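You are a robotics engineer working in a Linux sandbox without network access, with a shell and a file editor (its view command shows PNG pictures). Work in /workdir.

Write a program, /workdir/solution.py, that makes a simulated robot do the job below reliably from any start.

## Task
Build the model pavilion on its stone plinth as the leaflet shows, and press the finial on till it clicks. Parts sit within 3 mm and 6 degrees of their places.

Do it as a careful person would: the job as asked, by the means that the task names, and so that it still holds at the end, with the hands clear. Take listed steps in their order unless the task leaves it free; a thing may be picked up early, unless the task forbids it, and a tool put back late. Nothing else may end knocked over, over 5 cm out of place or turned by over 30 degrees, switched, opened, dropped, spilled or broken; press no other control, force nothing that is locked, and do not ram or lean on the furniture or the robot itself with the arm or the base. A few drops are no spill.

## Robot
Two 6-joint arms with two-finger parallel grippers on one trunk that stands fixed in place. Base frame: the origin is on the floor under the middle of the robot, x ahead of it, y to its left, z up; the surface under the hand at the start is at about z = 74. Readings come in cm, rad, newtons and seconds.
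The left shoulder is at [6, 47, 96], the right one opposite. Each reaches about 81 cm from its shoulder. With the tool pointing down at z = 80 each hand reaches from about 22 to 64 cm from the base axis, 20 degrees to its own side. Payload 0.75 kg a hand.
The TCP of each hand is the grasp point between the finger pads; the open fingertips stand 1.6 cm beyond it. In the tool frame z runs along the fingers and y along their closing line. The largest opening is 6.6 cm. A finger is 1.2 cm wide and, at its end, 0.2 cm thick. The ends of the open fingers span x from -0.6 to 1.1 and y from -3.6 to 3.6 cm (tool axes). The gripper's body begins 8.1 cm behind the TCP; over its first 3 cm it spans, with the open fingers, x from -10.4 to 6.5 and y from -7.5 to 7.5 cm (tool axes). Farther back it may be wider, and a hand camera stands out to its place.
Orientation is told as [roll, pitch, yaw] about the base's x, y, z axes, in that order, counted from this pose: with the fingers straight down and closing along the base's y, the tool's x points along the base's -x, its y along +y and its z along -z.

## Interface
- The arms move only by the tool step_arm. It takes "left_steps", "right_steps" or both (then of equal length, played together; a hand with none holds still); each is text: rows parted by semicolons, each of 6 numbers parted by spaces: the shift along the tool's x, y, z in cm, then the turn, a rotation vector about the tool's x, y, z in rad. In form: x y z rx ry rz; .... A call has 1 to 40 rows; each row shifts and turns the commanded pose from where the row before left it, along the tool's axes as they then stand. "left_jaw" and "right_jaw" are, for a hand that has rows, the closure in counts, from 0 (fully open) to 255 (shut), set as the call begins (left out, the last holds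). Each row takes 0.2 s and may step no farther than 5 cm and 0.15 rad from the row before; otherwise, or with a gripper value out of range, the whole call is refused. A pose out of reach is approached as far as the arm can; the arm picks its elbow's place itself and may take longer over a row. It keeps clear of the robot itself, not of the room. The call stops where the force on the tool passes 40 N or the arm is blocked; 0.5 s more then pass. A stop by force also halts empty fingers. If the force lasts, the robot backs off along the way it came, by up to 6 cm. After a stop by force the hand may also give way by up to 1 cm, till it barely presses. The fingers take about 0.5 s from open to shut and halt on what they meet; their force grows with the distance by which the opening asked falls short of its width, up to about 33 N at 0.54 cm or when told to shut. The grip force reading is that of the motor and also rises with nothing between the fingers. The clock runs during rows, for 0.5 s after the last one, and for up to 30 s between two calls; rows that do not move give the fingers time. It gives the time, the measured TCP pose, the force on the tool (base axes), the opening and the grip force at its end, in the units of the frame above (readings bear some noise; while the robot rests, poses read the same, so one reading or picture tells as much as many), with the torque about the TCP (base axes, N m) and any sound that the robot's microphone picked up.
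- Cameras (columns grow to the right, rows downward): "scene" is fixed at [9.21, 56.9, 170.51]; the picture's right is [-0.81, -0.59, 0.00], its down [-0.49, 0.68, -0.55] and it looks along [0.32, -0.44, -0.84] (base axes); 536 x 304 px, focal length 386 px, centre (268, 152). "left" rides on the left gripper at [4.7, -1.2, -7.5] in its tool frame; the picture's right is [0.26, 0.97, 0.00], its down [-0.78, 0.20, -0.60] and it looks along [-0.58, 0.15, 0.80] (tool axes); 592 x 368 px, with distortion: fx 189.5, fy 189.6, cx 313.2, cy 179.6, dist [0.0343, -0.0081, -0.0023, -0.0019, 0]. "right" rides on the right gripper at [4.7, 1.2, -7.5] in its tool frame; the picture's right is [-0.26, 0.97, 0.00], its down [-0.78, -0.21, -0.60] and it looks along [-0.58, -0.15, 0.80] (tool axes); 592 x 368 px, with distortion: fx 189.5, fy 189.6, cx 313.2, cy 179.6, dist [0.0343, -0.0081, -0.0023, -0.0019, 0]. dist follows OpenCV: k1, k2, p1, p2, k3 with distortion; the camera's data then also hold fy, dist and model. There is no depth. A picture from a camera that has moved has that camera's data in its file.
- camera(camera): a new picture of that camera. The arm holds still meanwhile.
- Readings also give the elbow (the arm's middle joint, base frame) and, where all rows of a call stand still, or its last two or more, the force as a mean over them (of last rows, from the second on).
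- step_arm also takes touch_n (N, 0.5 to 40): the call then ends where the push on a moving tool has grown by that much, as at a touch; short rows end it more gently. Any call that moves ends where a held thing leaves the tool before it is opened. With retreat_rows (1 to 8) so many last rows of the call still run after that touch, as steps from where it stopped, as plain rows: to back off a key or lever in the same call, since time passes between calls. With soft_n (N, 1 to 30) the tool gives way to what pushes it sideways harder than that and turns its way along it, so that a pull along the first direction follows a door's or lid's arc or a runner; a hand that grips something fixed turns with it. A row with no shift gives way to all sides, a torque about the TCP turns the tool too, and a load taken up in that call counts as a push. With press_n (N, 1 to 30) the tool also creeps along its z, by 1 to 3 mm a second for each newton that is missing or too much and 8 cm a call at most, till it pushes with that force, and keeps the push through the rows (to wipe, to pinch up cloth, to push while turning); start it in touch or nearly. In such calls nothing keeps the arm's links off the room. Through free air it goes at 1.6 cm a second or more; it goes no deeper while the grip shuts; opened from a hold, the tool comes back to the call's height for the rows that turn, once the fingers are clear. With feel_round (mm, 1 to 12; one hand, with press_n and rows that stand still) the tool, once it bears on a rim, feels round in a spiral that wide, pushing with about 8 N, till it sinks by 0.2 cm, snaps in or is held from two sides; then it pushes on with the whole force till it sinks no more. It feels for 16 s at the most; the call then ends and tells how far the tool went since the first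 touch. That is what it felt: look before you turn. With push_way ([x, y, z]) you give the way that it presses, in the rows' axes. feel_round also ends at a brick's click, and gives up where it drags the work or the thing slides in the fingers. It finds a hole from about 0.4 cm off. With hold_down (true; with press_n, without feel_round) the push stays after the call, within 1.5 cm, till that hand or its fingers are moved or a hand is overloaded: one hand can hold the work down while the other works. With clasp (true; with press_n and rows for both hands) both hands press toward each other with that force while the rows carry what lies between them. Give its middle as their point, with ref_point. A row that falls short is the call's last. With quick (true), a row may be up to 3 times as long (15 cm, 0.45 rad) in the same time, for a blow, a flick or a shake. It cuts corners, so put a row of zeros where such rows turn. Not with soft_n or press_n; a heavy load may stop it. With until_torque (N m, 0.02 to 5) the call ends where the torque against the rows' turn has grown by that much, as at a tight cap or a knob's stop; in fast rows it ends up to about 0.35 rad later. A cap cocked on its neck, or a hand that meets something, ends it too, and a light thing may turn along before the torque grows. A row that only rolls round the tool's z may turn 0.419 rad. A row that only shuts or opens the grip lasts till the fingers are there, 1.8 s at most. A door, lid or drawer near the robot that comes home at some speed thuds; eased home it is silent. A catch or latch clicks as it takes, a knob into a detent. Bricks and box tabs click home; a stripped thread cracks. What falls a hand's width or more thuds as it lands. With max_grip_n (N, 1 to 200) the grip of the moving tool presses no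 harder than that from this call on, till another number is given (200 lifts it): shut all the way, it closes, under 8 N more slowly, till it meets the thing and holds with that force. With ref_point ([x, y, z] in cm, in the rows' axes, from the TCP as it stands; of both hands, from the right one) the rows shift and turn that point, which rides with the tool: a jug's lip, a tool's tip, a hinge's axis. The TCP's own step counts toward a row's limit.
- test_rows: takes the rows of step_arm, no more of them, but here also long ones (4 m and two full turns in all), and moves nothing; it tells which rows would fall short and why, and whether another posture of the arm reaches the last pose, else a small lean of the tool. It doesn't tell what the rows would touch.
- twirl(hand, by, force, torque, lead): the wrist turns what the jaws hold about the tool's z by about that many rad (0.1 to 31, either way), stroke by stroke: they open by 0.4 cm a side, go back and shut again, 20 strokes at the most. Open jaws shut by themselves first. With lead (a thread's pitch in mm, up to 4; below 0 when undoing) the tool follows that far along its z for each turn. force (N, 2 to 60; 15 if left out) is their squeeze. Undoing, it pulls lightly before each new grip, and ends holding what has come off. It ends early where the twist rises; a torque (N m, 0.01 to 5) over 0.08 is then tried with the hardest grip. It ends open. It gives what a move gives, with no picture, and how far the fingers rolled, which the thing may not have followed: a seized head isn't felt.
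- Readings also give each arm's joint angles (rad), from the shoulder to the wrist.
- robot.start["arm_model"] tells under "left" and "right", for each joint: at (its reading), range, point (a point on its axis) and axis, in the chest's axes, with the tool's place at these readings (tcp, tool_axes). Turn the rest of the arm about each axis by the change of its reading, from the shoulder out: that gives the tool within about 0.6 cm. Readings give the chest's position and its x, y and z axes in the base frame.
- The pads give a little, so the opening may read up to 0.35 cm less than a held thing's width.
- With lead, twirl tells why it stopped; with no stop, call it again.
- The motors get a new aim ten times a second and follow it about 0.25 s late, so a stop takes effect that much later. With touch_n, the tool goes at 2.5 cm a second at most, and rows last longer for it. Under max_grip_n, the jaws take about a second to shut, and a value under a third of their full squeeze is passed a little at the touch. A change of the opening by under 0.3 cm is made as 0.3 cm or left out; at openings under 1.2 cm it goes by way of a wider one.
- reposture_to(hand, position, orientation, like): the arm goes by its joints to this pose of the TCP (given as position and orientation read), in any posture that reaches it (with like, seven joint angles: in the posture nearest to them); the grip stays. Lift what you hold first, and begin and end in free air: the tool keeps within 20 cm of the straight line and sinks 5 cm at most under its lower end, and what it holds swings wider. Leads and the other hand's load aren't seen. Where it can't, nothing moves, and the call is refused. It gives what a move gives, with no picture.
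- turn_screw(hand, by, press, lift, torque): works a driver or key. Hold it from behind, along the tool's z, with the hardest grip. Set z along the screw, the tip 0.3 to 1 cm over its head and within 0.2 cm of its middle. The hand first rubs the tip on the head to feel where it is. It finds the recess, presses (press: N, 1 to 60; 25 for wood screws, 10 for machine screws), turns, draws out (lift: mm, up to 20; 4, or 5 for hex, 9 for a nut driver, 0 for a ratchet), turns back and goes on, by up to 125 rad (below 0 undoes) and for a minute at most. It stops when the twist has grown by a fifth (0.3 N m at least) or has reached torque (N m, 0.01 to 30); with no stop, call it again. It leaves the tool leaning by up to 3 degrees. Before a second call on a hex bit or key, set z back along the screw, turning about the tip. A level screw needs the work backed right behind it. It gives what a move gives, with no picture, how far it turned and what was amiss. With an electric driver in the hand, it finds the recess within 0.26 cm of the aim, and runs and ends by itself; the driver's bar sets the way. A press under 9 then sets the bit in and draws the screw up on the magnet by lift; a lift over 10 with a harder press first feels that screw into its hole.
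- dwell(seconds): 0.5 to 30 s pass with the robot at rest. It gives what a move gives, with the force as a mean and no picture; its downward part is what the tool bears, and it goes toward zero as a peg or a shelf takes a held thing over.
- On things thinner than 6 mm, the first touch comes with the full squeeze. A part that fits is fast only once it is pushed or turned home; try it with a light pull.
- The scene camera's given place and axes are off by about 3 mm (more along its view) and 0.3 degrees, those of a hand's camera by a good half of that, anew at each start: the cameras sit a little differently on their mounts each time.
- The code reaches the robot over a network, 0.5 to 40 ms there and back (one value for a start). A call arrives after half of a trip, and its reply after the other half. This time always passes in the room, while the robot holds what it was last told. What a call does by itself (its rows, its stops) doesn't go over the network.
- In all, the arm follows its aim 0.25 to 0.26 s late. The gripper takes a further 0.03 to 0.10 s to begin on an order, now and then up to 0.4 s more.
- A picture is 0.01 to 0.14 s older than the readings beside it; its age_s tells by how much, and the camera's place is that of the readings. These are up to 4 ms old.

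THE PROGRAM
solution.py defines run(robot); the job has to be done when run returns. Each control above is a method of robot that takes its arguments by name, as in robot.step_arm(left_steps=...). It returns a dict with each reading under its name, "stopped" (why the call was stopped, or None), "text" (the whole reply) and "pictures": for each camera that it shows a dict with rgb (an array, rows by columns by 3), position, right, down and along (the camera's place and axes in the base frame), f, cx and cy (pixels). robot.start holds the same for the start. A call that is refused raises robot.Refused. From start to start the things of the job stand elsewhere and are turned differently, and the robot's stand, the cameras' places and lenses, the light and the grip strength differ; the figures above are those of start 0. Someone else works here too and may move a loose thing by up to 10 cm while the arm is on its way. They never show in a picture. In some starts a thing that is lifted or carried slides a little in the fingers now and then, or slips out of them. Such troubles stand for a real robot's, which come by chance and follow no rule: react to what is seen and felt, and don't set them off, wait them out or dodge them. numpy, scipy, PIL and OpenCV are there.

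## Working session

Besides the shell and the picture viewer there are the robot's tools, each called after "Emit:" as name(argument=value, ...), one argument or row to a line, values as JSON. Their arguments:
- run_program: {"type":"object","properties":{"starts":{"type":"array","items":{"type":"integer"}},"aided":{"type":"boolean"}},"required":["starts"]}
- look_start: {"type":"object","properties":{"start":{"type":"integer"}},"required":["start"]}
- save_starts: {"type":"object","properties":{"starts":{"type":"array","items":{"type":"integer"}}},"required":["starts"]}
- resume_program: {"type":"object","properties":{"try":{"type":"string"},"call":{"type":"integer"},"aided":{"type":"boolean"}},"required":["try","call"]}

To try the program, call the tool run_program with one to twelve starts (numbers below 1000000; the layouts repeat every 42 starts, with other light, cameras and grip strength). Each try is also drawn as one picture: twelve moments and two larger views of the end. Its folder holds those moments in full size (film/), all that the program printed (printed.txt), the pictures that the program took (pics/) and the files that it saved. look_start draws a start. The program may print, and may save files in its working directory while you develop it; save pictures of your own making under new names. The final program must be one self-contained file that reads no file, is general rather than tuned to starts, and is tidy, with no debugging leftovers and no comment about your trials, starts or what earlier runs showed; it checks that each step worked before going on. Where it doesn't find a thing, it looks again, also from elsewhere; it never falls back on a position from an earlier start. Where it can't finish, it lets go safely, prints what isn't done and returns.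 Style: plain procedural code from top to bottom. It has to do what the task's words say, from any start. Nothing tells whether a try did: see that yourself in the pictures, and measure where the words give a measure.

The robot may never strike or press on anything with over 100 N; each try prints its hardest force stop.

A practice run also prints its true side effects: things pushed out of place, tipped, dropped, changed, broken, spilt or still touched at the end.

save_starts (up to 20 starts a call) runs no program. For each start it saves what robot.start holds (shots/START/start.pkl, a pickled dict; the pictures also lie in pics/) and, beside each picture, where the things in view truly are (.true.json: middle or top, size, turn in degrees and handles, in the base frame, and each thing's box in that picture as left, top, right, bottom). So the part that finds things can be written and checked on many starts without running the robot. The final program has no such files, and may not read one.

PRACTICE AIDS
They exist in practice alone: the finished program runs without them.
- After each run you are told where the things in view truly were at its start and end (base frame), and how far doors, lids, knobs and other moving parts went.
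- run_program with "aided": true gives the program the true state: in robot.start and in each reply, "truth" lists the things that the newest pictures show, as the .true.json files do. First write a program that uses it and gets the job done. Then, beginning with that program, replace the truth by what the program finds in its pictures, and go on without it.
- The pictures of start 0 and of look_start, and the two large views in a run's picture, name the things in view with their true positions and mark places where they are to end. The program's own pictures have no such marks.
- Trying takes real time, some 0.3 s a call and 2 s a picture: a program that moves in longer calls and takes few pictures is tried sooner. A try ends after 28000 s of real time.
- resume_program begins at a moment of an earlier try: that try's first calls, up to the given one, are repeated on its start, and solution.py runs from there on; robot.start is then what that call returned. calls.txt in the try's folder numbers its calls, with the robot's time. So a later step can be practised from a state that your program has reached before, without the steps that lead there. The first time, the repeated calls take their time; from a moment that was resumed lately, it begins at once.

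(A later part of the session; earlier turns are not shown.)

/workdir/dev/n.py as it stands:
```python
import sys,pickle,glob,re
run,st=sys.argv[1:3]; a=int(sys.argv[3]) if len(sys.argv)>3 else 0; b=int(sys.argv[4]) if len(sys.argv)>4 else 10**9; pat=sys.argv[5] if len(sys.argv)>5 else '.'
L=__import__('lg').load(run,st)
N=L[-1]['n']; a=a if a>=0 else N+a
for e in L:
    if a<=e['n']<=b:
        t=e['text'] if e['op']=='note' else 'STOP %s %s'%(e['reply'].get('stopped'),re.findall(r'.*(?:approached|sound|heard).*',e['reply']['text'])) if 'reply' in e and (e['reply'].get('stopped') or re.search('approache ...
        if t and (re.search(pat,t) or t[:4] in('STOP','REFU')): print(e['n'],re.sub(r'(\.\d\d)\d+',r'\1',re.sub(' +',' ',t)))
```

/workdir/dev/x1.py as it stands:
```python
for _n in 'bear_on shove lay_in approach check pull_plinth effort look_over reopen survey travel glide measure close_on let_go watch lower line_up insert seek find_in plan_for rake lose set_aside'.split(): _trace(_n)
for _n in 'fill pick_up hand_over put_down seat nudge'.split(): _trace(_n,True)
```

View /workdir/pics/b.png

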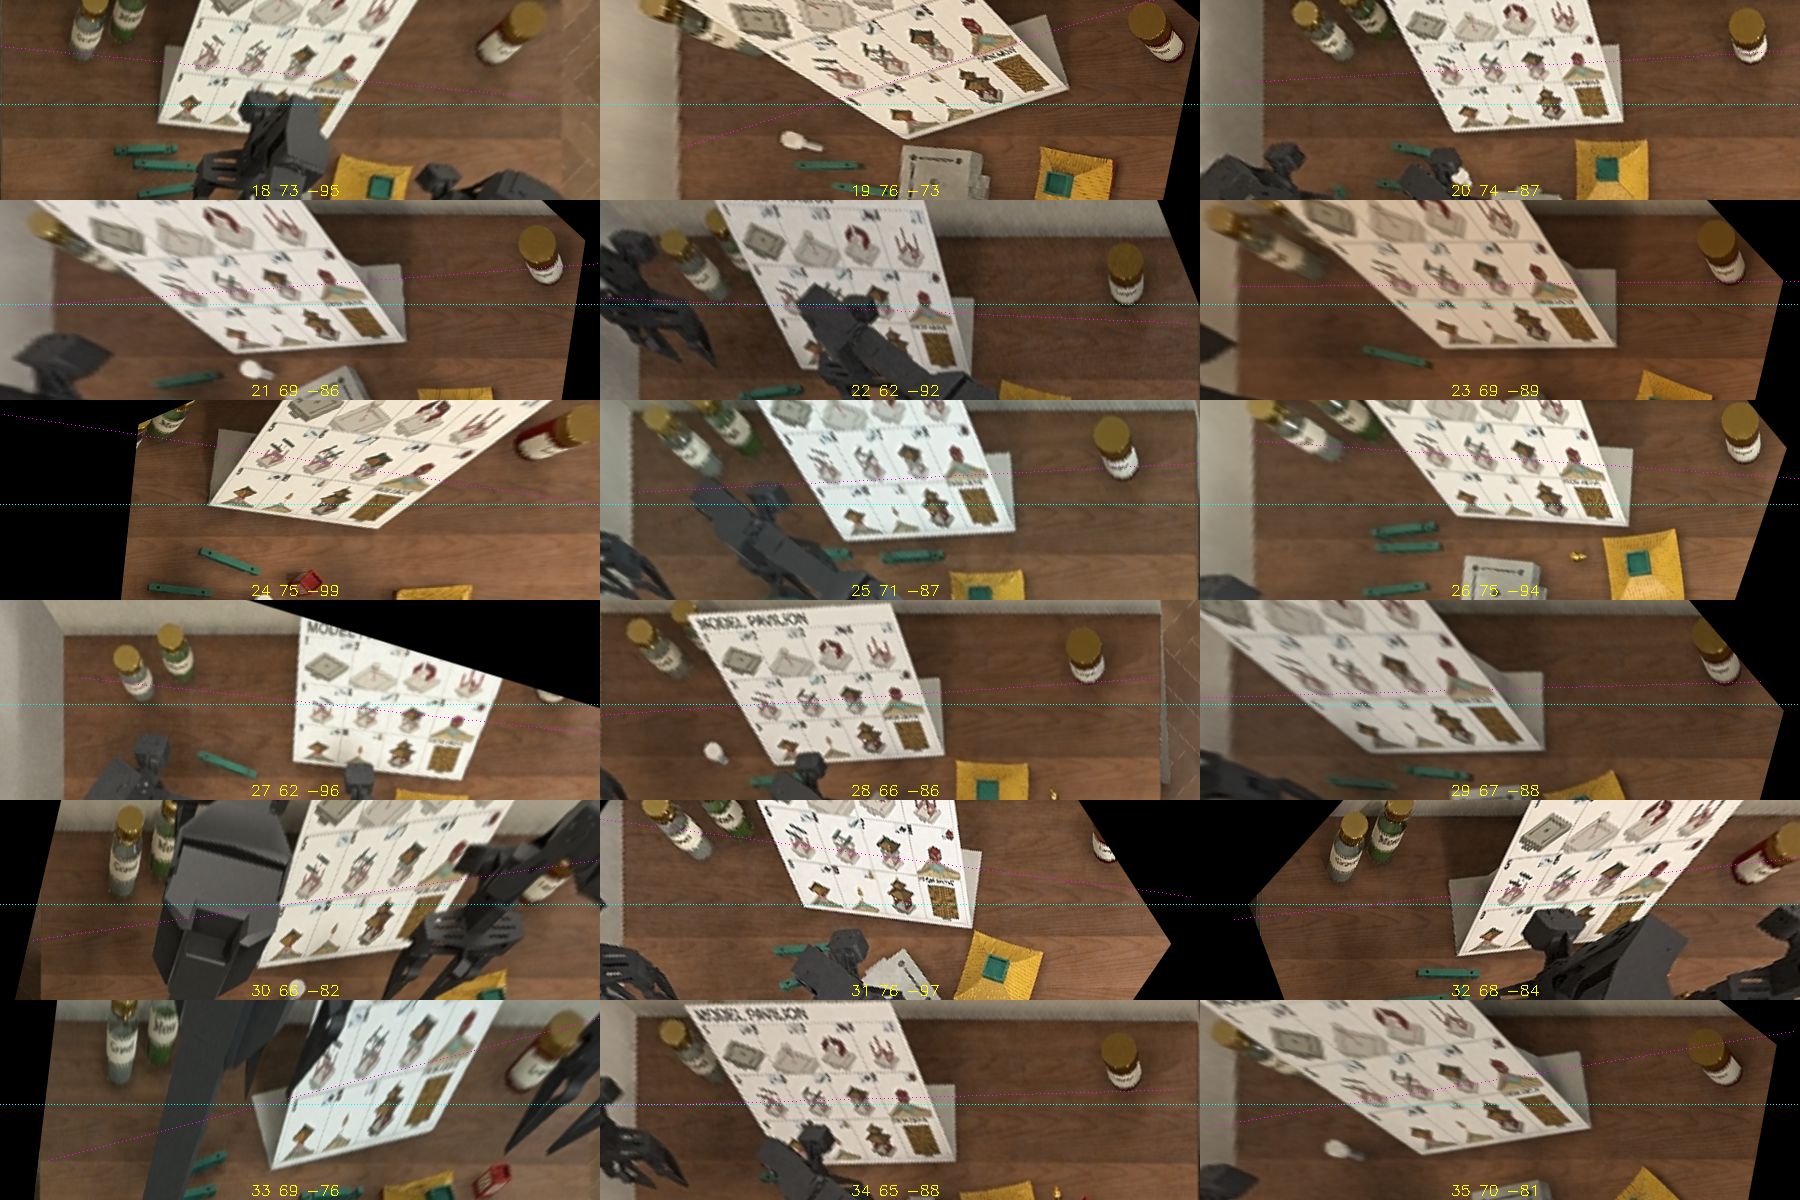

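```bash
cd /workdir/dev && grep -n "104, 0" ../src/30_parts.py; cp /tmp/src_045/30_parts.py ../src/30_parts.py; diff -r /tmp/src_045 ../src | head -60; ./build.sh dev/x1.py; cat tail.py | head -70
```

```text
118:                        *(prism('black', square(20, 34) + place, 0, 90) for place in ([99, 68], [104, 0], [99, -68])),
diff -r /tmp/src_045/75_handling.py ../src/75_handling.py
73c73
<     More is asked of a beam, half of which still agrees when it has been moved along itself.
---
>     More is asked of a thing that seems to have moved, and of a beam, half of which agrees when it is off along itself.
77c77,79
<     if measure(world, [arm], groups, 2 * VIEW_SLACK)[0] >= (0.6 if thing['kind'] == 'beam' else 0.35):
---
>     share = measure(world, [arm], groups, 2 * VIEW_SLACK)[0]
>     moved = length((thing['pose'] - expected)[:3, 3])
>     if share >= (0.6 if thing['kind'] == 'beam' else 0.35) + 0.2 * ramp(moved, 0.25, 0.75):
172c174
<     if measure(world, [giver, taker], [in_hand(giver)], [0 * VIEW_SLACK, 3 * VIEW_SLACK])[0] < 0.35:
---
>     if measure(world, [giver, taker], [in_hand(giver)], [0 * VIEW_SLACK, 3 * VIEW_SLACK])[0] < 0.42:
diff -r /tmp/src_045/80_steps.py ../src/80_steps.py
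52c52,57
<     """How far the supports of a slot have been seen to stand off their places, as far as a loose fit can undo that."""
---
>     """How far a loosely fitting part on top of the columns is likely to end off its place.
> 
>     That is as far as its supports have been seen to stand off theirs, and as the arm drifts outward while it sinks.
>     """
>     if slot['support'] == 'plinth' or slot['kind'] == 'finial':
>         return np.zeros(2)
54c59
<     return np.clip((world['plinth']['pose'] @ offset)[:2, 3], -0.15, 0.15) * (slot['kind'] != 'finial')
---
>     return np.clip((world['plinth']['pose'] @ offset)[:2, 3] + [0.04, 0], -0.15, 0.15)
174c179
<             step = 0.5 * step - np.r_[0.7 * lean, np.clip(-miss[2] - floor + 0.05, 0.15, 0.3), 0, 0, 0]
---
>             step = 0.5 * step - np.r_[1.1 * lean, np.clip(-miss[2] - floor + 0.05, 0.15, 0.3), 0, 0, 0]
2403 solution.py


# ================= development harness
import pickle as _pk, time as _time, traceback as _tb, copy as _copy, zlib as _zl, base64 as _b64
_F=[0,550,9999]; _LOG=[]; _W=[None]; _N=[0]
def _strip(o,memo=None):
    memo={} if memo is None else memo
    if id(o) in memo: return memo[id(o)]
    if isinstance(o,dict):
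        d=memo[id(o)]={}
        for k,v in o.items():
            if k not in ('shape','robot','light','maps','blind'): d[k]=_strip(v,memo)
        return d
    if isinstance(o,(list,tuple)): return type(o)(_strip(v,memo) for v in o)
    return _copy.deepcopy(o)
def _dress(o,seen=None):
    seen=set() if seen is None else seen
    if id(o) in seen: return o
    if isinstance(o,dict):
        seen.add(id(o))
        for v in list(o.values()): _dress(v,seen)
        if 'kind' in o and 'pose' in o: o['shape']=SHAPES[o['kind']]
    elif isinstance(o,(list,tuple)):
        for v in o: _dress(v,seen)
    return o
def note(*a):
    _LOG.append({'op':'note','n':_N[0],'text':' '.join(np.array2string(np.asarray(x),precision=3,suppress_small=True,max_line_width=200) if isinstance(x,(np.ndarray,float,np.floating)) else str(x) for x in a)})
class _Spy:
    def __init__(s,r): s.r=r; s.start=r.start; s.Refused=r.Refused
    def __getattr__(s,name):
        def f(**kw):
            if _N[0]-_F[0]>_F[1] or _N[0]>_F[2]: raise RuntimeError('slot takes too long')
            _N[0]+=1; e={'op':name,'kw':kw,'n':_N[0],'cpu':_time.process_time()}; _LOG.append(e)
            r=getattr(s.r,name)(**kw); e['reply']=q=dict(r); name=='camera' or q.pop('truth',0)
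            if r.get('pictures'): q['pictures']={k:dict(p,rgb=cv2.imencode('.png',p['rgb'])[1]) for k,p in r['pictures'].items()}
            w=_W[0]
            if w:
                if name=='camera': e['world']=_strip(w)
                e['cmd']={h:a['command'].copy() for h,a in w['arms'].items()}
            return r
        return f
_mk=make_world
def make_world(robot):
    _W[0]=_mk(robot); return _W[0]
def _brief(x):
    if isinstance(x,dict) and 'cost' in x: return 'plan(%.2f %s %s)'%(x['cost'],_brief(x.get('arm')),_brief(x.get('part')))
    if isinstance(x,dict): return x.get('kind') and '%s@%s'%(x['kind'],x['pose'][:3,3].round(1) if 'pose' in x else '') or x.get('hand') or ('' if 'arms' in x else '{}')
    if isinstance(x,tuple): return '('+' '.join(_brief(v) for v in x)+')'
    if isinstance(x,(float,np.floating)): return '%.2f'%x
    if isinstance(x,np.ndarray): return str(x.round(2)) if x.size<7 else '.'
    if isinstance(x,list): return str(np.round(x,2)) if x and isinstance(x[0],float) else '[%d]'%len(x)
    return str(x)
def _trace(name,snap=False):
    f=globals().get(name)
    if f is None: return
    def g(*a,**k):
        if name=='fill': _F[0]=_N[0]
        if snap and _W[0]: _LOG.append({'op':'snap','name':name,'n':_N[0],'state':_strip((_W[0],a[1:]))})
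        n=_N[0]; t=_time.process_time(); r=f(*a,**k); note('%s[%d]'%(name,n),*[b for b in map(_brief,a) if len(b)>1 and name!='measure'],'->',_brief(r),'%.1fs'%(_time.process_time()-t)); return r
    globals()[name]=g
_measure=measure
def measure(world,arms,groups,*a):
    r=_measure(world,arms,groups,*a); _LOG.append({'op':'fit','n':_N[0],'world':_strip(world),'part':([i for i,t in enumerate(world['things']) if t is groups[0][0][0]]+[0])[0]}); return r
def _resume(robot,blob):
    w,a=_dress(_pk.loads(_zl.decompress(_b64.b64decode(blob)))); w['robot']=robot; _W[0]=w; return w,a
_run=globals().get('run')
def run(robot):
    t=_time.time()
    try: (globals().get('trial') or _run)(_Spy(robot))
    except Exception as x: print(repr(x),_tb.extract_tb(x.__traceback__)[-1][1:3]); note(" < ".join("%s:%d"%(f.name,f.lineno) for f in _tb.extract_tb(x.__traceback__)[::-1]),repr(x))
```

Emit:
run_program(
  starts=[149,159,160,161,162,163,164,165,135,136,139,144],
  aided=true,
)

```text
start 149: the program ran to its end; ended at 1893 s after 1218 calls; force stops 0; side effects: none; picture: runs/046_start149/film.png
truly, at the start (base frame, cm): 
truly, at the end (base frame, cm): stone plinth middle [46.2, -7.6, 75.2], turned 22.0 degrees; pavilion column middle [38.6, -3.5, 80.7], turned 22.0 degrees; pavilion column middle [53.0, -9.6, 80.7], turned 141.0 degrees; pavilion column middle [42.7, -13.7, 80.7], turned 142.0 degrees; pavilion column middle [48.8, 0.6, 80.7], turned -158.0 degrees; pavilion railing middle [40.7, -8.7, 77.7], turned 112.0 degrees; pavilion railing middle [43.7, -1.5, 77.7], turned 22.0 degrees; pavilion railing middle [50.8, -4.5, 77.7], turned -68.0 degrees; large pavilion roof middle [45.8, -6.5, 88.4], turned -158.0 degrees;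 pavilion lantern middle [45.9, -6.5, 92.1], turned 22.0 degrees; small pavilion roof middle [45.9, -6.4, 96.1], turned 112.0 degrees; roof finial middle [45.9, -6.4, 99.7], turned 171.0 degrees
The pavilion is built.
calls 1218 pictures 267 cpu 160 real 2204

start 159: the program ran to its end; ended at 1833 s after 1172 calls; force stops 0; side effects: none; picture: runs/046_start159/film.png
truly, at the start (base frame, cm): 
truly, at the end (base frame, cm): stone plinth middle [39.9, -4.9, 75.2], turned -65.0 degrees; pavilion column middle [33.6, -1.8, 80.7], turned 41.0 degrees; pavilion column middle [48.2, -7.0, 80.7], turned -171.0 degrees; pavilion column middle [38.3, -11.7, 80.7], turned 176.0 degrees; pavilion railing middle [43.2, -9.4, 77.7], turned 26.0 degrees; pavilion railing middle [38.5, 0.5, 77.7], turned -155.0 degrees; pavilion railing middle [45.8, -2.0, 77.7], turned -65.0 degrees; large pavilion roof middle [40.9, -4.5, 88.4], turned 26.0 degrees; small pavilion roof middle [40.9, -4.3, 96.1], turned -154.0 degrees; roof finial middle [40.9, -4.3, 99.7], turned -70.0 degrees
The pavilion is built.
calls 1172 pictures 259 cpu 159 real 2170

start 160: the program ran to its end; ended at 1769 s after 1139 calls; force stops 0; side effects: none; picture: runs/046_start160/film.png
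truly, at the start (base frame, cm): 
truly, at the end (base frame, cm): stone plinth middle [46.8, -7.0, 75.2], turned 90.0 degrees; pavilion column middle [51.3, -12.5, 80.7], turned 167.0 degrees; pavilion column middle [40.2, -12.6, 80.7], turned -17.0 degrees; pavilion column middle [40.3, -1.5, 80.7], turned 148.0 degrees; pavilion railing middle [45.7, -12.5, 77.7], turned 0.0 degrees; pavilion railing middle [40.2, -7.1, 77.7], turned -90.0 degrees; model table middle [45.7, -7.0, 77.5], turned -14.0 degrees; pavilion beam middle [45.7, -1.5, 85.9], turned 0.0 degrees; large pavilion roof middle [45.7, -7.1, 88.5], turned -90.0 degrees; pavilion lantern middle [45.7, -7.0, 92.2], turned -180.0 degrees; small pavilion roof middle [45.7, -7.0, 96.1], turned -90.0 degrees; roof finial middle [45.7, -7.0, 99.7], turned -177.0 degrees
The pavilion is built.
calls 1139 pictures 250 cpu 161 real 2135

start 161: the program ran to its end; ended at 2083 s after 1303 calls; force stops 0; side effects: none; picture: runs/046_start161/film.png
truly, at the start (base frame, cm): 
truly, at the end (base frame, cm): stone plinth middle [48.6, -6.7, 75.2], turned -79.0 degrees; pavilion column middle [43.2, -2.2, 80.7], turned 38.0 degrees; pavilion column middle [45.3, -13.0, 80.7], turned -149.0 degrees; pavilion column middle [56.1, -10.8, 80.7], turned -175.0 degrees; pavilion railing middle [55.1, -5.5, 77.7], turned 101.0 degrees; pavilion railing middle [50.6, -12.0, 77.7], turned 11.0 degrees; pavilion railing middle [48.6, -1.1, 77.7], turned 11.0 degrees; model table middle [49.7, -6.6, 77.5], turned 40.0 degrees; pavilion beam middle [48.6, -1.1, 85.9], turned -169.0 degrees; pavilion beam middle [50.7, -11.9, 85.9], turned -169.0 degrees; large pavilion roof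 middle [49.7, -6.4, 88.5], turned 101.0 degrees; pavilion lantern middle [49.8, -6.4, 92.2], turned 11.0 degrees; small pavilion roof middle [49.8, -6.3, 96.1], turned 11.0 degrees; roof finial middle [49.8, -6.3, 99.7], turned 173.0 degrees
The pavilion is built.
calls 1303 pictures 282 cpu 208 real 2377

start 162: the program ran to its end; ended at 2222 s after 1369 calls; force stops 0; side effects: none; picture: runs/046_start162/film.png
truly, at the start (base frame, cm): 
truly, at the end (base frame, cm): stone plinth middle [32.6, -18.4, 75.2], turned -2.0 degrees; pavilion column middle [26.9, -22.5, 80.7], turned -14.0 degrees; pavilion column middle [27.4, -11.5, 80.7], turned -36.0 degrees; pavilion column middle [38.4, -12.0, 80.7], turned 8.0 degrees; pavilion railing middle [27.2, -17.1, 77.7], turned -92.0 degrees; pavilion railing middle [32.9, -12.0, 77.7], turned -2.0 degrees; pavilion railing middle [38.2, -17.5, 77.7], turned 88.0 degrees; model table middle [32.7, -17.3, 77.5], turned -127.0 degrees; large pavilion roof middle [32.7, -17.3, 88.5], turned 87.0 degrees; pavilion lantern middle [32.8, -17.2, 92.1], turned 177.0 degrees; small pavilion roof middle [32.8, -17.2, 96.1], turned -3.0 degrees; roof finial middle [32.8, -17.2, 99.7], turned 163.0 degrees
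The pavilion is built.
calls 1369 pictures 321 cpu 209 real 2623

start 163: the program ran to its end; ended at 1950 s after 1298 calls; force stops 0; side effects: none; picture: runs/046_start163/film.png
truly, at the start (base frame, cm): 
truly, at the end (base frame, cm): stone plinth middle [27.0, -4.5, 75.2], turned -101.0 degrees; pavilion column middle [23.8, 1.7, 80.7], turned 171.0 degrees; pavilion column middle [21.6, -9.1, 80.7], turned -57.0 degrees; pavilion railing middle [27.0, -10.2, 77.7], turned 169.0 degrees; pavilion railing middle [29.1, 0.4, 77.7], turned -11.0 degrees; large pavilion roof middle [28.1, -4.7, 88.5], turned -11.0 degrees; pavilion lantern middle [28.1, -4.7, 92.2], turned -11.0 degrees; small pavilion roof middle [28.2, -4.7, 96.1], turned 79.0 degrees; roof finial middle [28.2, -4.7, 99.7], turned 174.0 degrees
The pavilion is built.
calls 1298 pictures 271 cpu 183 real 2378

start 164: the program ran to its end; ended at 2429 s after 1452 calls; force stops 0; side effects: none; picture: runs/046_start164/film.png
truly, at the start (base frame, cm): 
truly, at the end (base frame, cm): stone plinth middle [49.0, -1.6, 75.2], turned 92.0 degrees; pavilion column middle [53.3, 4.0, 80.7], turned 14.0 degrees; pavilion column middle [42.3, 3.7, 80.7], turned 0.0 degrees; pavilion column middle [53.6, -7.0, 80.7], turned -80.0 degrees; pavilion column middle [42.6, -7.3, 80.7], turned -13.0 degrees; pavilion railing middle [48.1, -7.1, 77.7], turned 2.0 degrees; pavilion railing middle [42.4, -1.8, 77.7], turned 92.0 degrees; pavilion railing middle [47.7, 3.9, 77.7], turned -178.0 degrees; model table middle [47.9, -1.7, 77.5], turned -96.0 degrees; pavilion beam middle [42.5, -1.9, 85.9], turned -88.0 degrees; pavilion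 beam middle [53.5, -1.5, 85.9], turned 92.0 degrees; large pavilion roof middle [47.9, -1.7, 88.5], turned -178.0 degrees; pavilion lantern middle [48.0, -1.7, 92.1], turned -178.0 degrees; small pavilion roof middle [48.0, -1.7, 96.1], turned -178.0 degrees; parts holder middle [29.3, 28.1, 74.9], turned -88.0 degrees
The pavilion is built.
calls 1452 pictures 323 cpu 211 real 2641

start 165: the program ran to its end; ended at 1965 s after 1270 calls; force stops 0; side effects: none; picture: runs/046_start165/film.png
truly, at the start (base frame, cm): 
truly, at the end (base frame, cm): stone plinth middle [41.9, -5.3, 75.2], turned -88.0 degrees; pavilion column middle [48.7, -10.6, 80.7], turned -55.0 degrees; pavilion column middle [37.3, 0.1, 80.7], turned -136.0 degrees; pavilion column middle [37.7, -10.9, 80.7], turned 167.0 degrees; pavilion railing middle [43.1, -10.8, 77.7], turned 2.0 degrees; pavilion railing middle [48.5, -5.1, 77.7], turned 92.0 degrees; model table middle [43.1, -5.3, 77.5], turned -75.0 degrees; pavilion beam middle [43.3, -10.8, 85.9], turned -178.0 degrees; pavilion beam middle [42.8, 0.3, 85.9], turned 2.0 degrees; large pavilion roof middle [43.0, -5.3, 88.5], turned 2.0 degrees; pavilion lantern middle [43.1, -5.2, 92.2], turned 92.0 degrees; small pavilion roof middle [43.1, -5.2, 96.1], turned -178.0 degrees; roof finial middle [43.1, -5.2, 99.7], turned 161.0 degrees
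The pavilion is built.
calls 1270 pictures 270 cpu 188 real 2312

start 135: the program ran to its end; ended at 1857 s after 1229 calls; force stops 0; side effects: none; picture: runs/046_start135/film.png
truly, at the start (base frame, cm): 
truly, at the end (base frame, cm): stone plinth middle [48.5, 1.0, 75.2], turned -91.0 degrees; pavilion column middle [44.2, 6.6, 80.7], turned -151.0 degrees; pavilion column middle [44.1, -4.4, 80.7], turned -137.0 degrees; pavilion column middle [55.0, -4.6, 80.7], turned -167.0 degrees; pavilion railing middle [55.1, 0.9, 77.7], turned 89.0 degrees; pavilion railing middle [49.7, 6.5, 77.7], turned 0.0 degrees; pavilion railing middle [49.5, -4.5, 77.7], turned -1.0 degrees; model table middle [49.6, 1.0, 77.5], turned -123.0 degrees; pavilion beam middle [55.1, 1.0, 85.9], turned -90.0 degrees; large pavilion roof middle [49.7, 1.0, 88.5], turned -90.0 degrees; small pavilion roof middle [49.6, 1.0, 96.1], turned 180.0 degrees; roof finial middle [49.6, 1.0, 99.7], turned -165.0 degrees
The pavilion is built.
calls 1229 pictures 259 cpu 162 real 2214

start 136: the program ran to its end; ended at 2817 s after 1519 calls; force stops 0; side effects: none; picture: runs/046_start136/film.png
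truly, at the start (base frame, cm): 
truly, at the end (base frame, cm): stone plinth middle [51.7, -9.8, 75.2], turned -88.0 degrees; pavilion column middle [58.5, -15.1, 80.7], turned -121.0 degrees; pavilion column middle [47.5, -15.4, 80.7], turned 16.0 degrees; pavilion railing middle [52.9, -15.2, 77.7], turned -178.0 degrees; pavilion railing middle [58.3, -9.6, 77.7], turned -88.0 degrees; model table middle [52.9, -9.7, 77.5], turned -7.0 degrees; pavilion beam middle [52.9, -15.2, 85.9], turned 1.0 degrees; large pavilion roof middle [52.9, -9.8, 88.5], turned -88.0 degrees; pavilion lantern middle [52.9, -9.7, 92.2], turned -88.0 degrees; small pavilion roof middle [52.8, -9.7, 96.1], turned 2.0 degrees; roof finial middle [52.8, -9.7, 99.7], turned 163.0 degrees
The pavilion is built.
calls 1519 pictures 339 cpu 248 real 2913

start 139: the program ran to its end; ended at 2340 s after 1488 calls; force stops 0; side effects: none; picture: runs/046_start139/film.png
truly, at the start (base frame, cm): stone plinth middle [53.7, 1.4, 75.2], turned -80.0 degrees; pavilion column middle [49.0, 34.4, 80.2], turned -118.0 degrees; pavilion column middle [46.4, 29.4, 80.2], turned -118.0 degrees; pavilion column middle [44.0, 37.0, 80.2], turned -118.0 degrees; pavilion column middle [41.5, 32.0, 80.2], turned -118.0 degrees; pavilion railing middle [41.5, 26.1, 77.1], turned -28.0 degrees; pavilion railing middle [39.5, 22.1, 77.1], turned -28.0 degrees; pavilion railing middle [37.4, 18.1, 77.1], turned -28.0 degrees; model table middle [38.1, -10.1, 75.9], turned -76.0 degrees; pavilion beam middle [27.6, 10.4, 74.7], turned -91.0 degrees; pavilion beam middle [42.5, 47.5, 74.7], turned 35.0 degrees; pavilion beam middle [58.1, 30.9, 74.7], turned -85.0 degrees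; pavilion beam middle [65.2, 31.0, 74.7], turned -116.0 degrees; large pavilion roof middle [55.7, -24.1, 76.6], turned 106.0 degrees; pavilion lantern middle [39.1, 8.0, 75.9], turned 98.0 degrees; small pavilion roof middle [36.7, -29.2, 76.7], turned 16.0 degrees
truly, at the end (base frame, cm): stone plinth middle [50.4, 1.7, 75.2], turned -80.0 degrees; pavilion column middle [47.1, -4.5, 80.7], turned 160.0 degrees; pavilion column middle [56.0, 8.3, 80.7], turned 131.0 degrees; pavilion column middle [57.9, -2.6, 80.7], turned 157.0 degrees; pavilion railing middle [50.6, 7.3, 77.7], turned -170.0 degrees; pavilion railing middle [52.4, -3.6, 77.7], turned 10.0 degrees; pavilion railing middle [56.9, 2.9, 77.7], turned 100.0 degrees; model table middle [51.5, 1.8, 77.5], turned 18.0 degrees; large pavilion roof middle [51.5, 1.7, 88.5], turned 10.0 degrees; small pavilion roof middle [51.5, 1.6, 96.1], turned -80.0 degrees; roof finial middle [51.5, 1.6, 99.7], turned -103.0 degrees; parts holder middle [42.2, 26.9, 74.9], turned -119.0 degrees
The pavilion is built.
calls 1488 pictures 322 cpu 194 real 2555

start 144: the program ran to its end; ended at 1966 s after 1250 calls; force stops 0; side effects: none; picture: runs/046_start144/film.png
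truly, at the start (base frame, cm): stone plinth middle [55.9, 7.9, 75.2], turned 93.0 degrees; pavilion column middle [40.3, 43.9, 80.2], turned -90.0 degrees; pavilion column middle [40.3, 38.3, 80.2], turned -90.0 degrees; pavilion column middle [34.7, 43.8, 80.2], turned -90.0 degrees; pavilion column middle [34.7, 38.2, 80.2], turned -90.0 degrees; pavilion railing middle [37.6, 33.1, 77.1], turned 0.0 degrees; pavilion railing middle [37.6, 28.6, 77.1], turned 0.0 degrees; pavilion railing middle [37.7, 24.1, 77.1], turned 0.0 degrees; model table middle [49.7, 31.3, 75.9], turned 179.0 degrees; pavilion beam middle [51.0, 46.9, 74.7], turned 93.0 degrees; pavilion beam middle [67.0, 39.4, 74.7], turned 92.0 degrees; pavilion beam middle [56.9, 33.7, 74.7], turned -81.0 degrees; pavilion beam middle [63.0, 34.7, 74.7], turned -94.0 degrees; large pavilion roof middle [54.9, -15.2, 76.6], turned 170.0 degrees; pavilion lantern middle [38.2, 1.3, 75.9], turned 97.0 degrees; small pavilion roof middle [40.2, -36.5, 76.7], turned 122.0 degrees
truly, at the end (base frame, cm): stone plinth middle [51.6, 8.1, 75.2], turned 95.0 degrees; pavilion column middle [56.4, 3.0, 80.7], turned -11.0 degrees; pavilion column middle [45.5, 2.1, 80.7], turned 20.0 degrees; pavilion column middle [44.6, 13.0, 80.7], turned 4.0 degrees; pavilion railing middle [45.0, 7.6, 77.7], turned -85.0 degrees; pavilion railing middle [50.9, 2.5, 77.7], turned 5.0 degrees; pavilion beam middle [56.0, 8.5, 85.9], turned 95.0 degrees; large pavilion roof middle [50.6, 8.0, 88.5], turned -85.0 degrees; small pavilion roof middle [50.6, 8.0, 96.1], turned -85.0 degrees; roof finial middle [50.6, 8.0, 99.7], turned -129.0 degrees; parts holder middle [37.8, 34.0, 74.9], turned -90.0 degrees
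The pavilion is built.
calls 1250 pictures 261 cpu 159 real 2250
```

```bash
cd /workdir/dev && cp -r ../src /tmp/src_046 && python3 s.py 046; python3 ax3.py 046 | tail -6; python3 ax4.py 046 | awk -F'|' '{print $2,$NF}' | tr '\n' ';'; ls *.py | tr '\n' ' '
```

```text
135| ta127:v_uv_upv. ra172:pw^wss. ra240:p.hhw^ws. ra346:pw^wss. co422:pv. co483:pv. co528:pv. co587:pv. be660:pv. be700:pv. be744:phwvv.n be837:pwv.n la935:pv. la998:pv. sm1061:p!kpv. fi1155:pv<snap>_. 
136| ta67:pv. ra109:phwss. ra177:phwss. ra247:phwss. co323:phv. co392:phv. co457:pv. co502:phv. be594:pv. be639:LkLkLkLkphv. be864:phw^w^wvv. be979:phwv.n la1094:pv. la1155:LPkL FAIL la1201:kL FAIL la1246:kpv. sm1351:pv. fi1424:LPkpv<snap>_. 
139| ta133:v_uv_upv. ra174:phwss. ra238:pwss. ra288:pw^w^^ws. co385:pv. co437:pv^v. co516:pv. co578:pv. be664:pv. be712:pv. be751:phwvv.nnnnnn FAIL be958:pwvv.n be1030:Lkpw^wv.n la1160:pv. la1224:LPkpv. sm1340:pv. fi1405:pv<snap>_. 
144| ta136:v_uv_uLPkpv. ra213:pw^wss. ra282:pwss. ra337:pwss. co387:pv^v. co478:pv. co531:pv. co584:pv. be659:pv. be699:Lkpv. be781:pwv.n be853:pwv.n la949:pv^v. la1032:pv. sm1098:pv. fi1169:pv<snap>_. 
149| ta67:pv. ra103:pwss. ra149:phwss. ra212:phwss. co278:pv. co341:phv. co402:pv^v. co473:phv. be562:phv. be624:phv. be684:pwvv.n be763:Lkpw^w^wv.n la921:pv. la983:pv. sm1055:pv^v. fi1144:pv<snap>_. 
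159| ta67:pv^v^v^v^v. ra196:pwss. ra241:pwss. ra291:phwss. co355:pv. co403:pv. co466:pv. co525:pv. be599:pv. be644:pv. be686:pwv.n be750:phwvv.n la867:LPkpv. la967:pv. sm1031:pv. fi1099:pv<snap>_. 
160| ta66:pv. ra114:pwss. ra169:pwss. ra219:phw^w^wss. co322:pv. co370:pv. co417:pv. co462:pv. be553:LPkphv. be634:pv. be677:pwv.n be755:phwv.n la861:pv. la928:pv. sm996:pv. fi1059:pv<snap>_. 
161| ta66:pv. ra111:pw^ws. ra177:pwss. ra229:phwss. co314:pv^v. co391:pv. co439:pv^v. co506:phv. be604:pv. be645:pv. be687:phwv.n be777:phwvv.n la911:p!kpv. la1025:!kp.v. sm1154:pv. fi1225:pv<snap>_. 
162| ta66:pv. ra104:pwss. ra151:pws. ra207:pws. co249:pv. co299:pv^v. co359:pv. co402:pv. be484:phv. be540:phv. be597:phwvv.nnn be768:pI.HHHHdLAkphwv. FAIL be1039:n la1076:pv. la1135:!kpv. sm1232:pv. fi1297:pv<snap>_. 
163| ta190:v_uv_uv_uv_upv. ra235:pw^wss.n ra310:pwss. ra360:phwss. co424:pv. co472:pv. co515:pv. co566:pv. be642:pv. be694:pv. be738:pwvv.n be809:pw^w^w^w^wI.wv.n la1014:pv. la1081:p.v. sm1149:pv. fi1221:pv<snap>_. 
164| ta66:pv. ra106:pws. ra152:pwss. ra199:phwss. co268:pv. co317:pv. co359:phv. co433:pv^v^v. be543:pv. be585:pv. be631:pwvv.nnnnnnLPk FAIL be874:pwvv.n be946:phwvv.n la1066:pv. la1130:pv. sm1203:p!kpv. fi1366:pv<snap>_. 
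165| ta66:pv. ra107:pwss. ra158:pwss. ra214:phws. co279:pv. co342:pv^v^v. co443:phv. co502:pv. be582:LPkpv. be672:pv. be719:pwv.n be803:phw^w^wvv.n la971:pv^v. la1061:pv. sm1131:pv. fi1195:pv<snap>_. 
insert finial      pavilion beam          47 [0.1 0.2] [0.7 0.6]
insert finial      large pavilion roof    12 [ 0.2 -0.1] [0.4 0.8]
insert finial      pavilion lantern       12 [0.6 0.3] [0.5 0.7]
insert finial      small pavilion roof    12 [0.6 0.5] [0.6 1.2]
insert finial      roof finial            7 [0.2 0.1] [0.5 1.3]
insert column      pavilion column        12 [ 0. -0.] [0.4 0.5]
 135   0.1; 136   0.6; 139   2.5; 144   1.0; 149   2.2; 159   1.2; 160   0.0; 161   2.7; 162   1.6; 163   1.2; 164   1.0; 165   1.0;att.py ax.py ax2.py ax3.py ax4.py ax5.py ax6.py b1.py b2.py b3.py b4.py b5.py b6.py b7.py b8.py b9.py base0.py bs.py cal0.py cal1.py cal2.py cl.py col.py dj.py dry.py e.py e1.py e2.py e3.py e4.py e5.py e6.py e7.py e8.py ed.py exp_common.py far.py feas.py fing.py ft.py hs.py insp.py lab.py lf.py lf2.py lg.py lo.py lo2.py low.py lw.py m1.py m2.py meas0.py mk.py mont.py moved.py mv.py n.py off.py ov.py pg.py pk.py pl.py plot.py pr.py reg.py res.py routes.py rp.py rt.py s.py sg.py sh.py shares.py shares3.py show.py showf.py sim.py sk.py stats1.py sva.py t.py t2.py tail.py top.py tr.py turn.py turn2.py ub.py ub2.py ub3.py wd.py wt.py wv.py x1.py x2.py x3.py x4.py z.py 
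```

```bash
cd /workdir/dev && for a in "139 780 900" "164 645 760" "162 630 770"; do echo "== $a"; python3 n.py 046 $a | grep -E "height|insert|nudge|lower\[|measure|check" | grep -v "nudge\[.*False" | uniq | cut -c1-150 | head -42; done
```

```text
== 139 780 900
784 measure[783] -> [0.59 1. ] 0.1s
790 measure[788] -> [0.82 0.84 0.94] 0.8s
790  insert 2 False 5.5 [ 9.39 -11.99 -16.54 18.36 -19.98 -5.37]
793 measure[791] -> [0.77 0.82 0.93] 0.9s
793  insert 2 False 5.5 [ -0.25 0.75 -14.76 -2.52 1.35 1.72]
805 lower[793] right [0.04 0.12 0.02] 0.70 0.34 [0.04 0. ] -> None 0.1s
807 measure[805] -> [0.69 0.84 0.95] 0.9s
807  insert 1 True -5.5 [-0.48 0.31 -7.35 -4.84 0.48 0.2 ]
811 lower[807] right [0.04 0.15 0.04] 0.70 0.06 -> None 0.0s
813 measure[811] -> [0.67 0.83 0.92] 0.8s
813  insert 1 True -5.5 [ 0.21 -0.59 -7.11 -6.77 -4.82 5.72]
820 lower[813] right [0.04 0.15 0.04] 0.70 0.06 -> None 0.0s
822 measure[820] -> [0.73 0.85 0.88] 0.8s
822 insert[788] right beam@ -> True 4.3s
827 measure[825] -> [0.88 0.84 0.9 ] 0.8s
827 check[825] beam@[52.4 -2.6 87.3] beam@ -> None 0.8s
827  height 0.70 [-1.65 5.91 7.00 95.7 18.90 6.17]
835 measure[833] -> [0.98 0.89 0.83] 1.0s
835  height 0.68 [-1.02 5.8 6.80 93.42 19.36 7.41]
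838  nudge [0. 0.8 0.8] [ 0. -1. 0.] 1.51
844 measure[842] -> [0.97 0.91 0.87] 0.9s
844 check[842] beam@[52.4 -3.2 87. ] beam@ -> None 0.9s
844 nudge[827] beam@[52.4 -3.2 87. ] beam@ -> True 3.9s
844  height 0.66 [ -0.66 -0.36 3.70 7.55 -53.27 -0.09 ]
852 measure[850] -> [0.93 0.89 0.81] 0.8s
852  height 0.66 [ -0.92 -0.53 3.52 17.70 -53.92 0.26]
856  nudge [-2.75 -0.8 0.8 ] [0. 1. 0.] 0.97
862 measure[860] -> [0.93 0.89 0.79] 0.9s
862 check[860] beam@[52.4 -3.2 87. ] beam@ -> None 0.9s
862 nudge[844] beam@[52.4 -3.2 87. ] beam@ -> True 3.6s
862  height 0.66 [ -1.31 0.50 3.55 15.7 -53.96 1.06]
870 measure[868] -> [0.93 0.81 0.83] 1.0s
870  height 0.64 [ -1.11 0.24 3.50 12.76 -52.62 2.59]
873  nudge [-2.75 0.8 0.8 ] [ 0. -1. 0.] 1.00
879 measure[877] -> [0.93 0.83 0.82] 1.0s
879 check[877] beam@[52.4 -3.2 87. ] beam@ -> None 1.0s
879 nudge[862] beam@[52.4 -3.2 87. ] beam@ -> True 4.0s
879  height 0.65 [ -1.21 -0.16 3.48 11.62 -54.30 -4.58]
887 measure[885] -> [0.85 0.83 0.83] 0.9s
887  height 0.64 [ -1.16 -0.43 3.29 16.03 -55.90 -2.75]
890  nudge [-2.75 -0.8 0.8 ] [0. 1. 0.] 0.98
896 measure[894] -> [0.85 0.81 0.79] 0.9s
== 164 645 760
645 measure[644] -> [0.82 1. ] 0.1s
651 measure[649] -> [0.83 0.78 0.65] 1.3s
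651  insert 2 False -5.5 [ 1.46 15.87 -17.10 -20.79 -5.54 5.13]
654 measure[652] -> [0.83 0.83 0.69] 0.8s
654  insert 2 False -5.5 [ 0.93 1.17 -13.20 11.74 -1.79 1.75]
662 lower[654] left [0.04 0.12 0.02] 0.70 0.34 [0.04 0. ] -> None 0.0s
664 measure[662] -> [0.89 0.79 0.72] 0.9s
664  insert 1 True 5.5 [ 0.15 -1.53 -8.33 -1.01 5.20 -2.72]
679 lower[664] left [0.04 0.15 0.04] 0.70 0.06 -> None 0.1s
681 measure[679] -> [0.86 0.82 0.75] 0.9s
681  insert 1 True 5.5 [ -0.13 0.99 -4.81 11.50 -12.04 8.78]
686 lower[681] left [0.04 0.15 0.04] 0.70 0.06 -> None 0.0s
688 measure[686] -> [0.86 0.8 0.7 ] 0.9s
688 insert[649] left beam@ -> True 5.0s
693 measure[691] -> [0.91 0.83 0.76] 0.9s
693 check[691] beam@[47.3 3.5 87.3] beam@ -> None 0.9s
693  height 0.66 [ 0.44 -6.58 6.61 -73.7 -2.58 -23.52]
701 measure[699] -> [0.86 0.74 0.83] 0.9s
701  height 0.68 [ 0.21 -6.50 6.87 -89.91 -3.35 -23.88 ]
704  nudge [0. 0.8 0.8] [ 0. -1. 0.] 1.52
710 measure[708] -> [0.87 0.75 0.85] 1.0s
710 check[708] beam@[47.2 4.1 87. ] beam@ -> None 1.0s
710 nudge[693] beam@[47.2 4.1 87. ] beam@ -> True 4.1s
710  height 0.69 [ -0.75 -0.20 3.93 -50.08 -57.28 -8.49]
718 measure[716] -> [0.9 0.72 0.76] 1.0s
718  height 0.70 [ -0.47 -0.23 4.02 -43.79 -57.07 -8.44]
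721  nudge [2.75 0.8 0.8 ] [ 0. -1. 0.] 0.96
728 measure[726] -> [0.94 0.71 0.82] 1.0s
728 check[726] beam@[47.2 4.2 86.9] beam@ -> None 1.0s
728 nudge[710] beam@[47.2 4.2 86.9] beam@ -> True 4.0s
728  height 0.65 [ -0.72 0.03 3.44 8.69 -55.39 10.72]
736 measure[734] -> [0.82 0.74 0.77] 1.1s
736  height 0.6 [ -0.66 0.17 2.83 15.04 -56.90 7.27]
739  nudge [ 2.75 -0.8 0.8 ] [0. 1. 0.] 0.97
745 measure[743] -> [0.85 0.69 0.8 ] 1.1s
745 check[743] beam@[47.2 4.2 86.9] beam@ -> None 1.1s
745 nudge[728] beam@[47.2 4.2 86.9] beam@ -> True 4.4s
745  height 0.59 [ -0.55 -0.17 3.03 26.30 -52.67 2.10]
753 measure[751] -> [0.93 0.54 0.85] 2.8s
753  height 0.64 [ -0.79 -0.38 3.44 8.46 -54.56 2.91]
756  nudge [2.75 0.8 0.8 ] [ 0. -1. 0.] 1.06
== 162 630 770
634 measure[632] -> [0.92 0.71 0.79] 0.9s
634  insert 2 False 5.5 [ -0.16 -15.38 -17.19 -8.03 -1.13 0.97]
637 measure[635] -> [0.93 0.73 0.74] 0.9s
637  insert 2 False 5.5 [ -0.21 0.26 -13.95 -5.15 0.04 1.86]
648 lower[637] right [0.04 0.12 0.02] 0.70 0.34 [0.04 0. ] -> None 0.1s
650 measure[648] -> [0.91 0.7 0.74] 0.9s
650  insert 1 True -5.5 [ 0.20 0.61 -8.84 -4.38 -2.73 3.98]
679 lower[650] right [0.04 0.15 0.04] 0.70 0.06 -> None 0.2s
681 measure[679] -> [0.89 0.7 0.75] 1.0s
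681  insert 1 True -5.5 [ 0.28 0.82 -7.23 7.67 -3.70 -0.08]
706 lower[681] right [0.04 0.15 0.04] 0.70 0.06 -> None 0.1s
708 measure[706] -> [0.93 0.71 0.74] 1.0s
708 insert[632] right beam@ -> True 5.2s
713 measure[711] -> [0.94 0.74 0.81] 1.0s
713 check[711] beam@[ 37.4 -17.3 87.6] beam@ -> None 1.0s
713  height 1.29 [ -3.26 1.47 10.04 -48.14 113.71 10.59]
721 measure[719] -> [0.86 0.7 0.8 ] 0.9s
721  height 1.26 [ -3.16 1.29 9.74 -47.04 132.46 11.07 ]
728  nudge [7.60 0. 0.8 ] [-1. 0. 0.] 1.02
734 measure[732] -> [0.88 0.7 0.78] 0.8s
734 check[732] beam@[ 37.6 -17.3 87.6] beam@ -> None 0.8s
734 nudge[713] beam@[ 37.6 -17.3 87.6] beam@ -> True 2.7s
734  height 1.24 [ -3.06 0.89 9.51 -47.74 130.46 10.79]
742 measure[740] -> [0.91 0.81 0.69] 1.0s
742  height 1.25 [ -3.00 1.1 9.58 -48.39 128.76 9.12]
745  nudge [7.60 0. 0.8 ] [-1. 0. 0.] 1.07
751 measure[749] -> [0.94 0.8 0.69] 0.9s
751 check[749] beam@[ 37.5 -17.4 87.2] beam@ -> None 0.9s
751 nudge[734] beam@[ 37.5 -17.4 87.2] beam@ -> True 4.5s
751  height 0.63 [-3.34 0.12 6.25 6.32 90.23 10.11 ]
759 measure[757] -> [0.95 0.69 0.86] 0.9s
759  height 0.67 [-3.17 0.10 6.64 6.63 91.68 14.52]
762  nudge [ 0. -0.8 0.8] [0. 1. 0.] 1.36
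768 measure[766] -> [0.93 0.65 0.88] 1.4s
768 check[766] beam@[ 37.8 -17.5 86.6] beam@ -> None 1.4s
768 nudge[751] beam@[ 37.8 -17.5 86.6] beam@ -> True 4.3s
768  height 0.00 [ 0.47 0.04 -0.00 -0.26 0.33 2.21]
```

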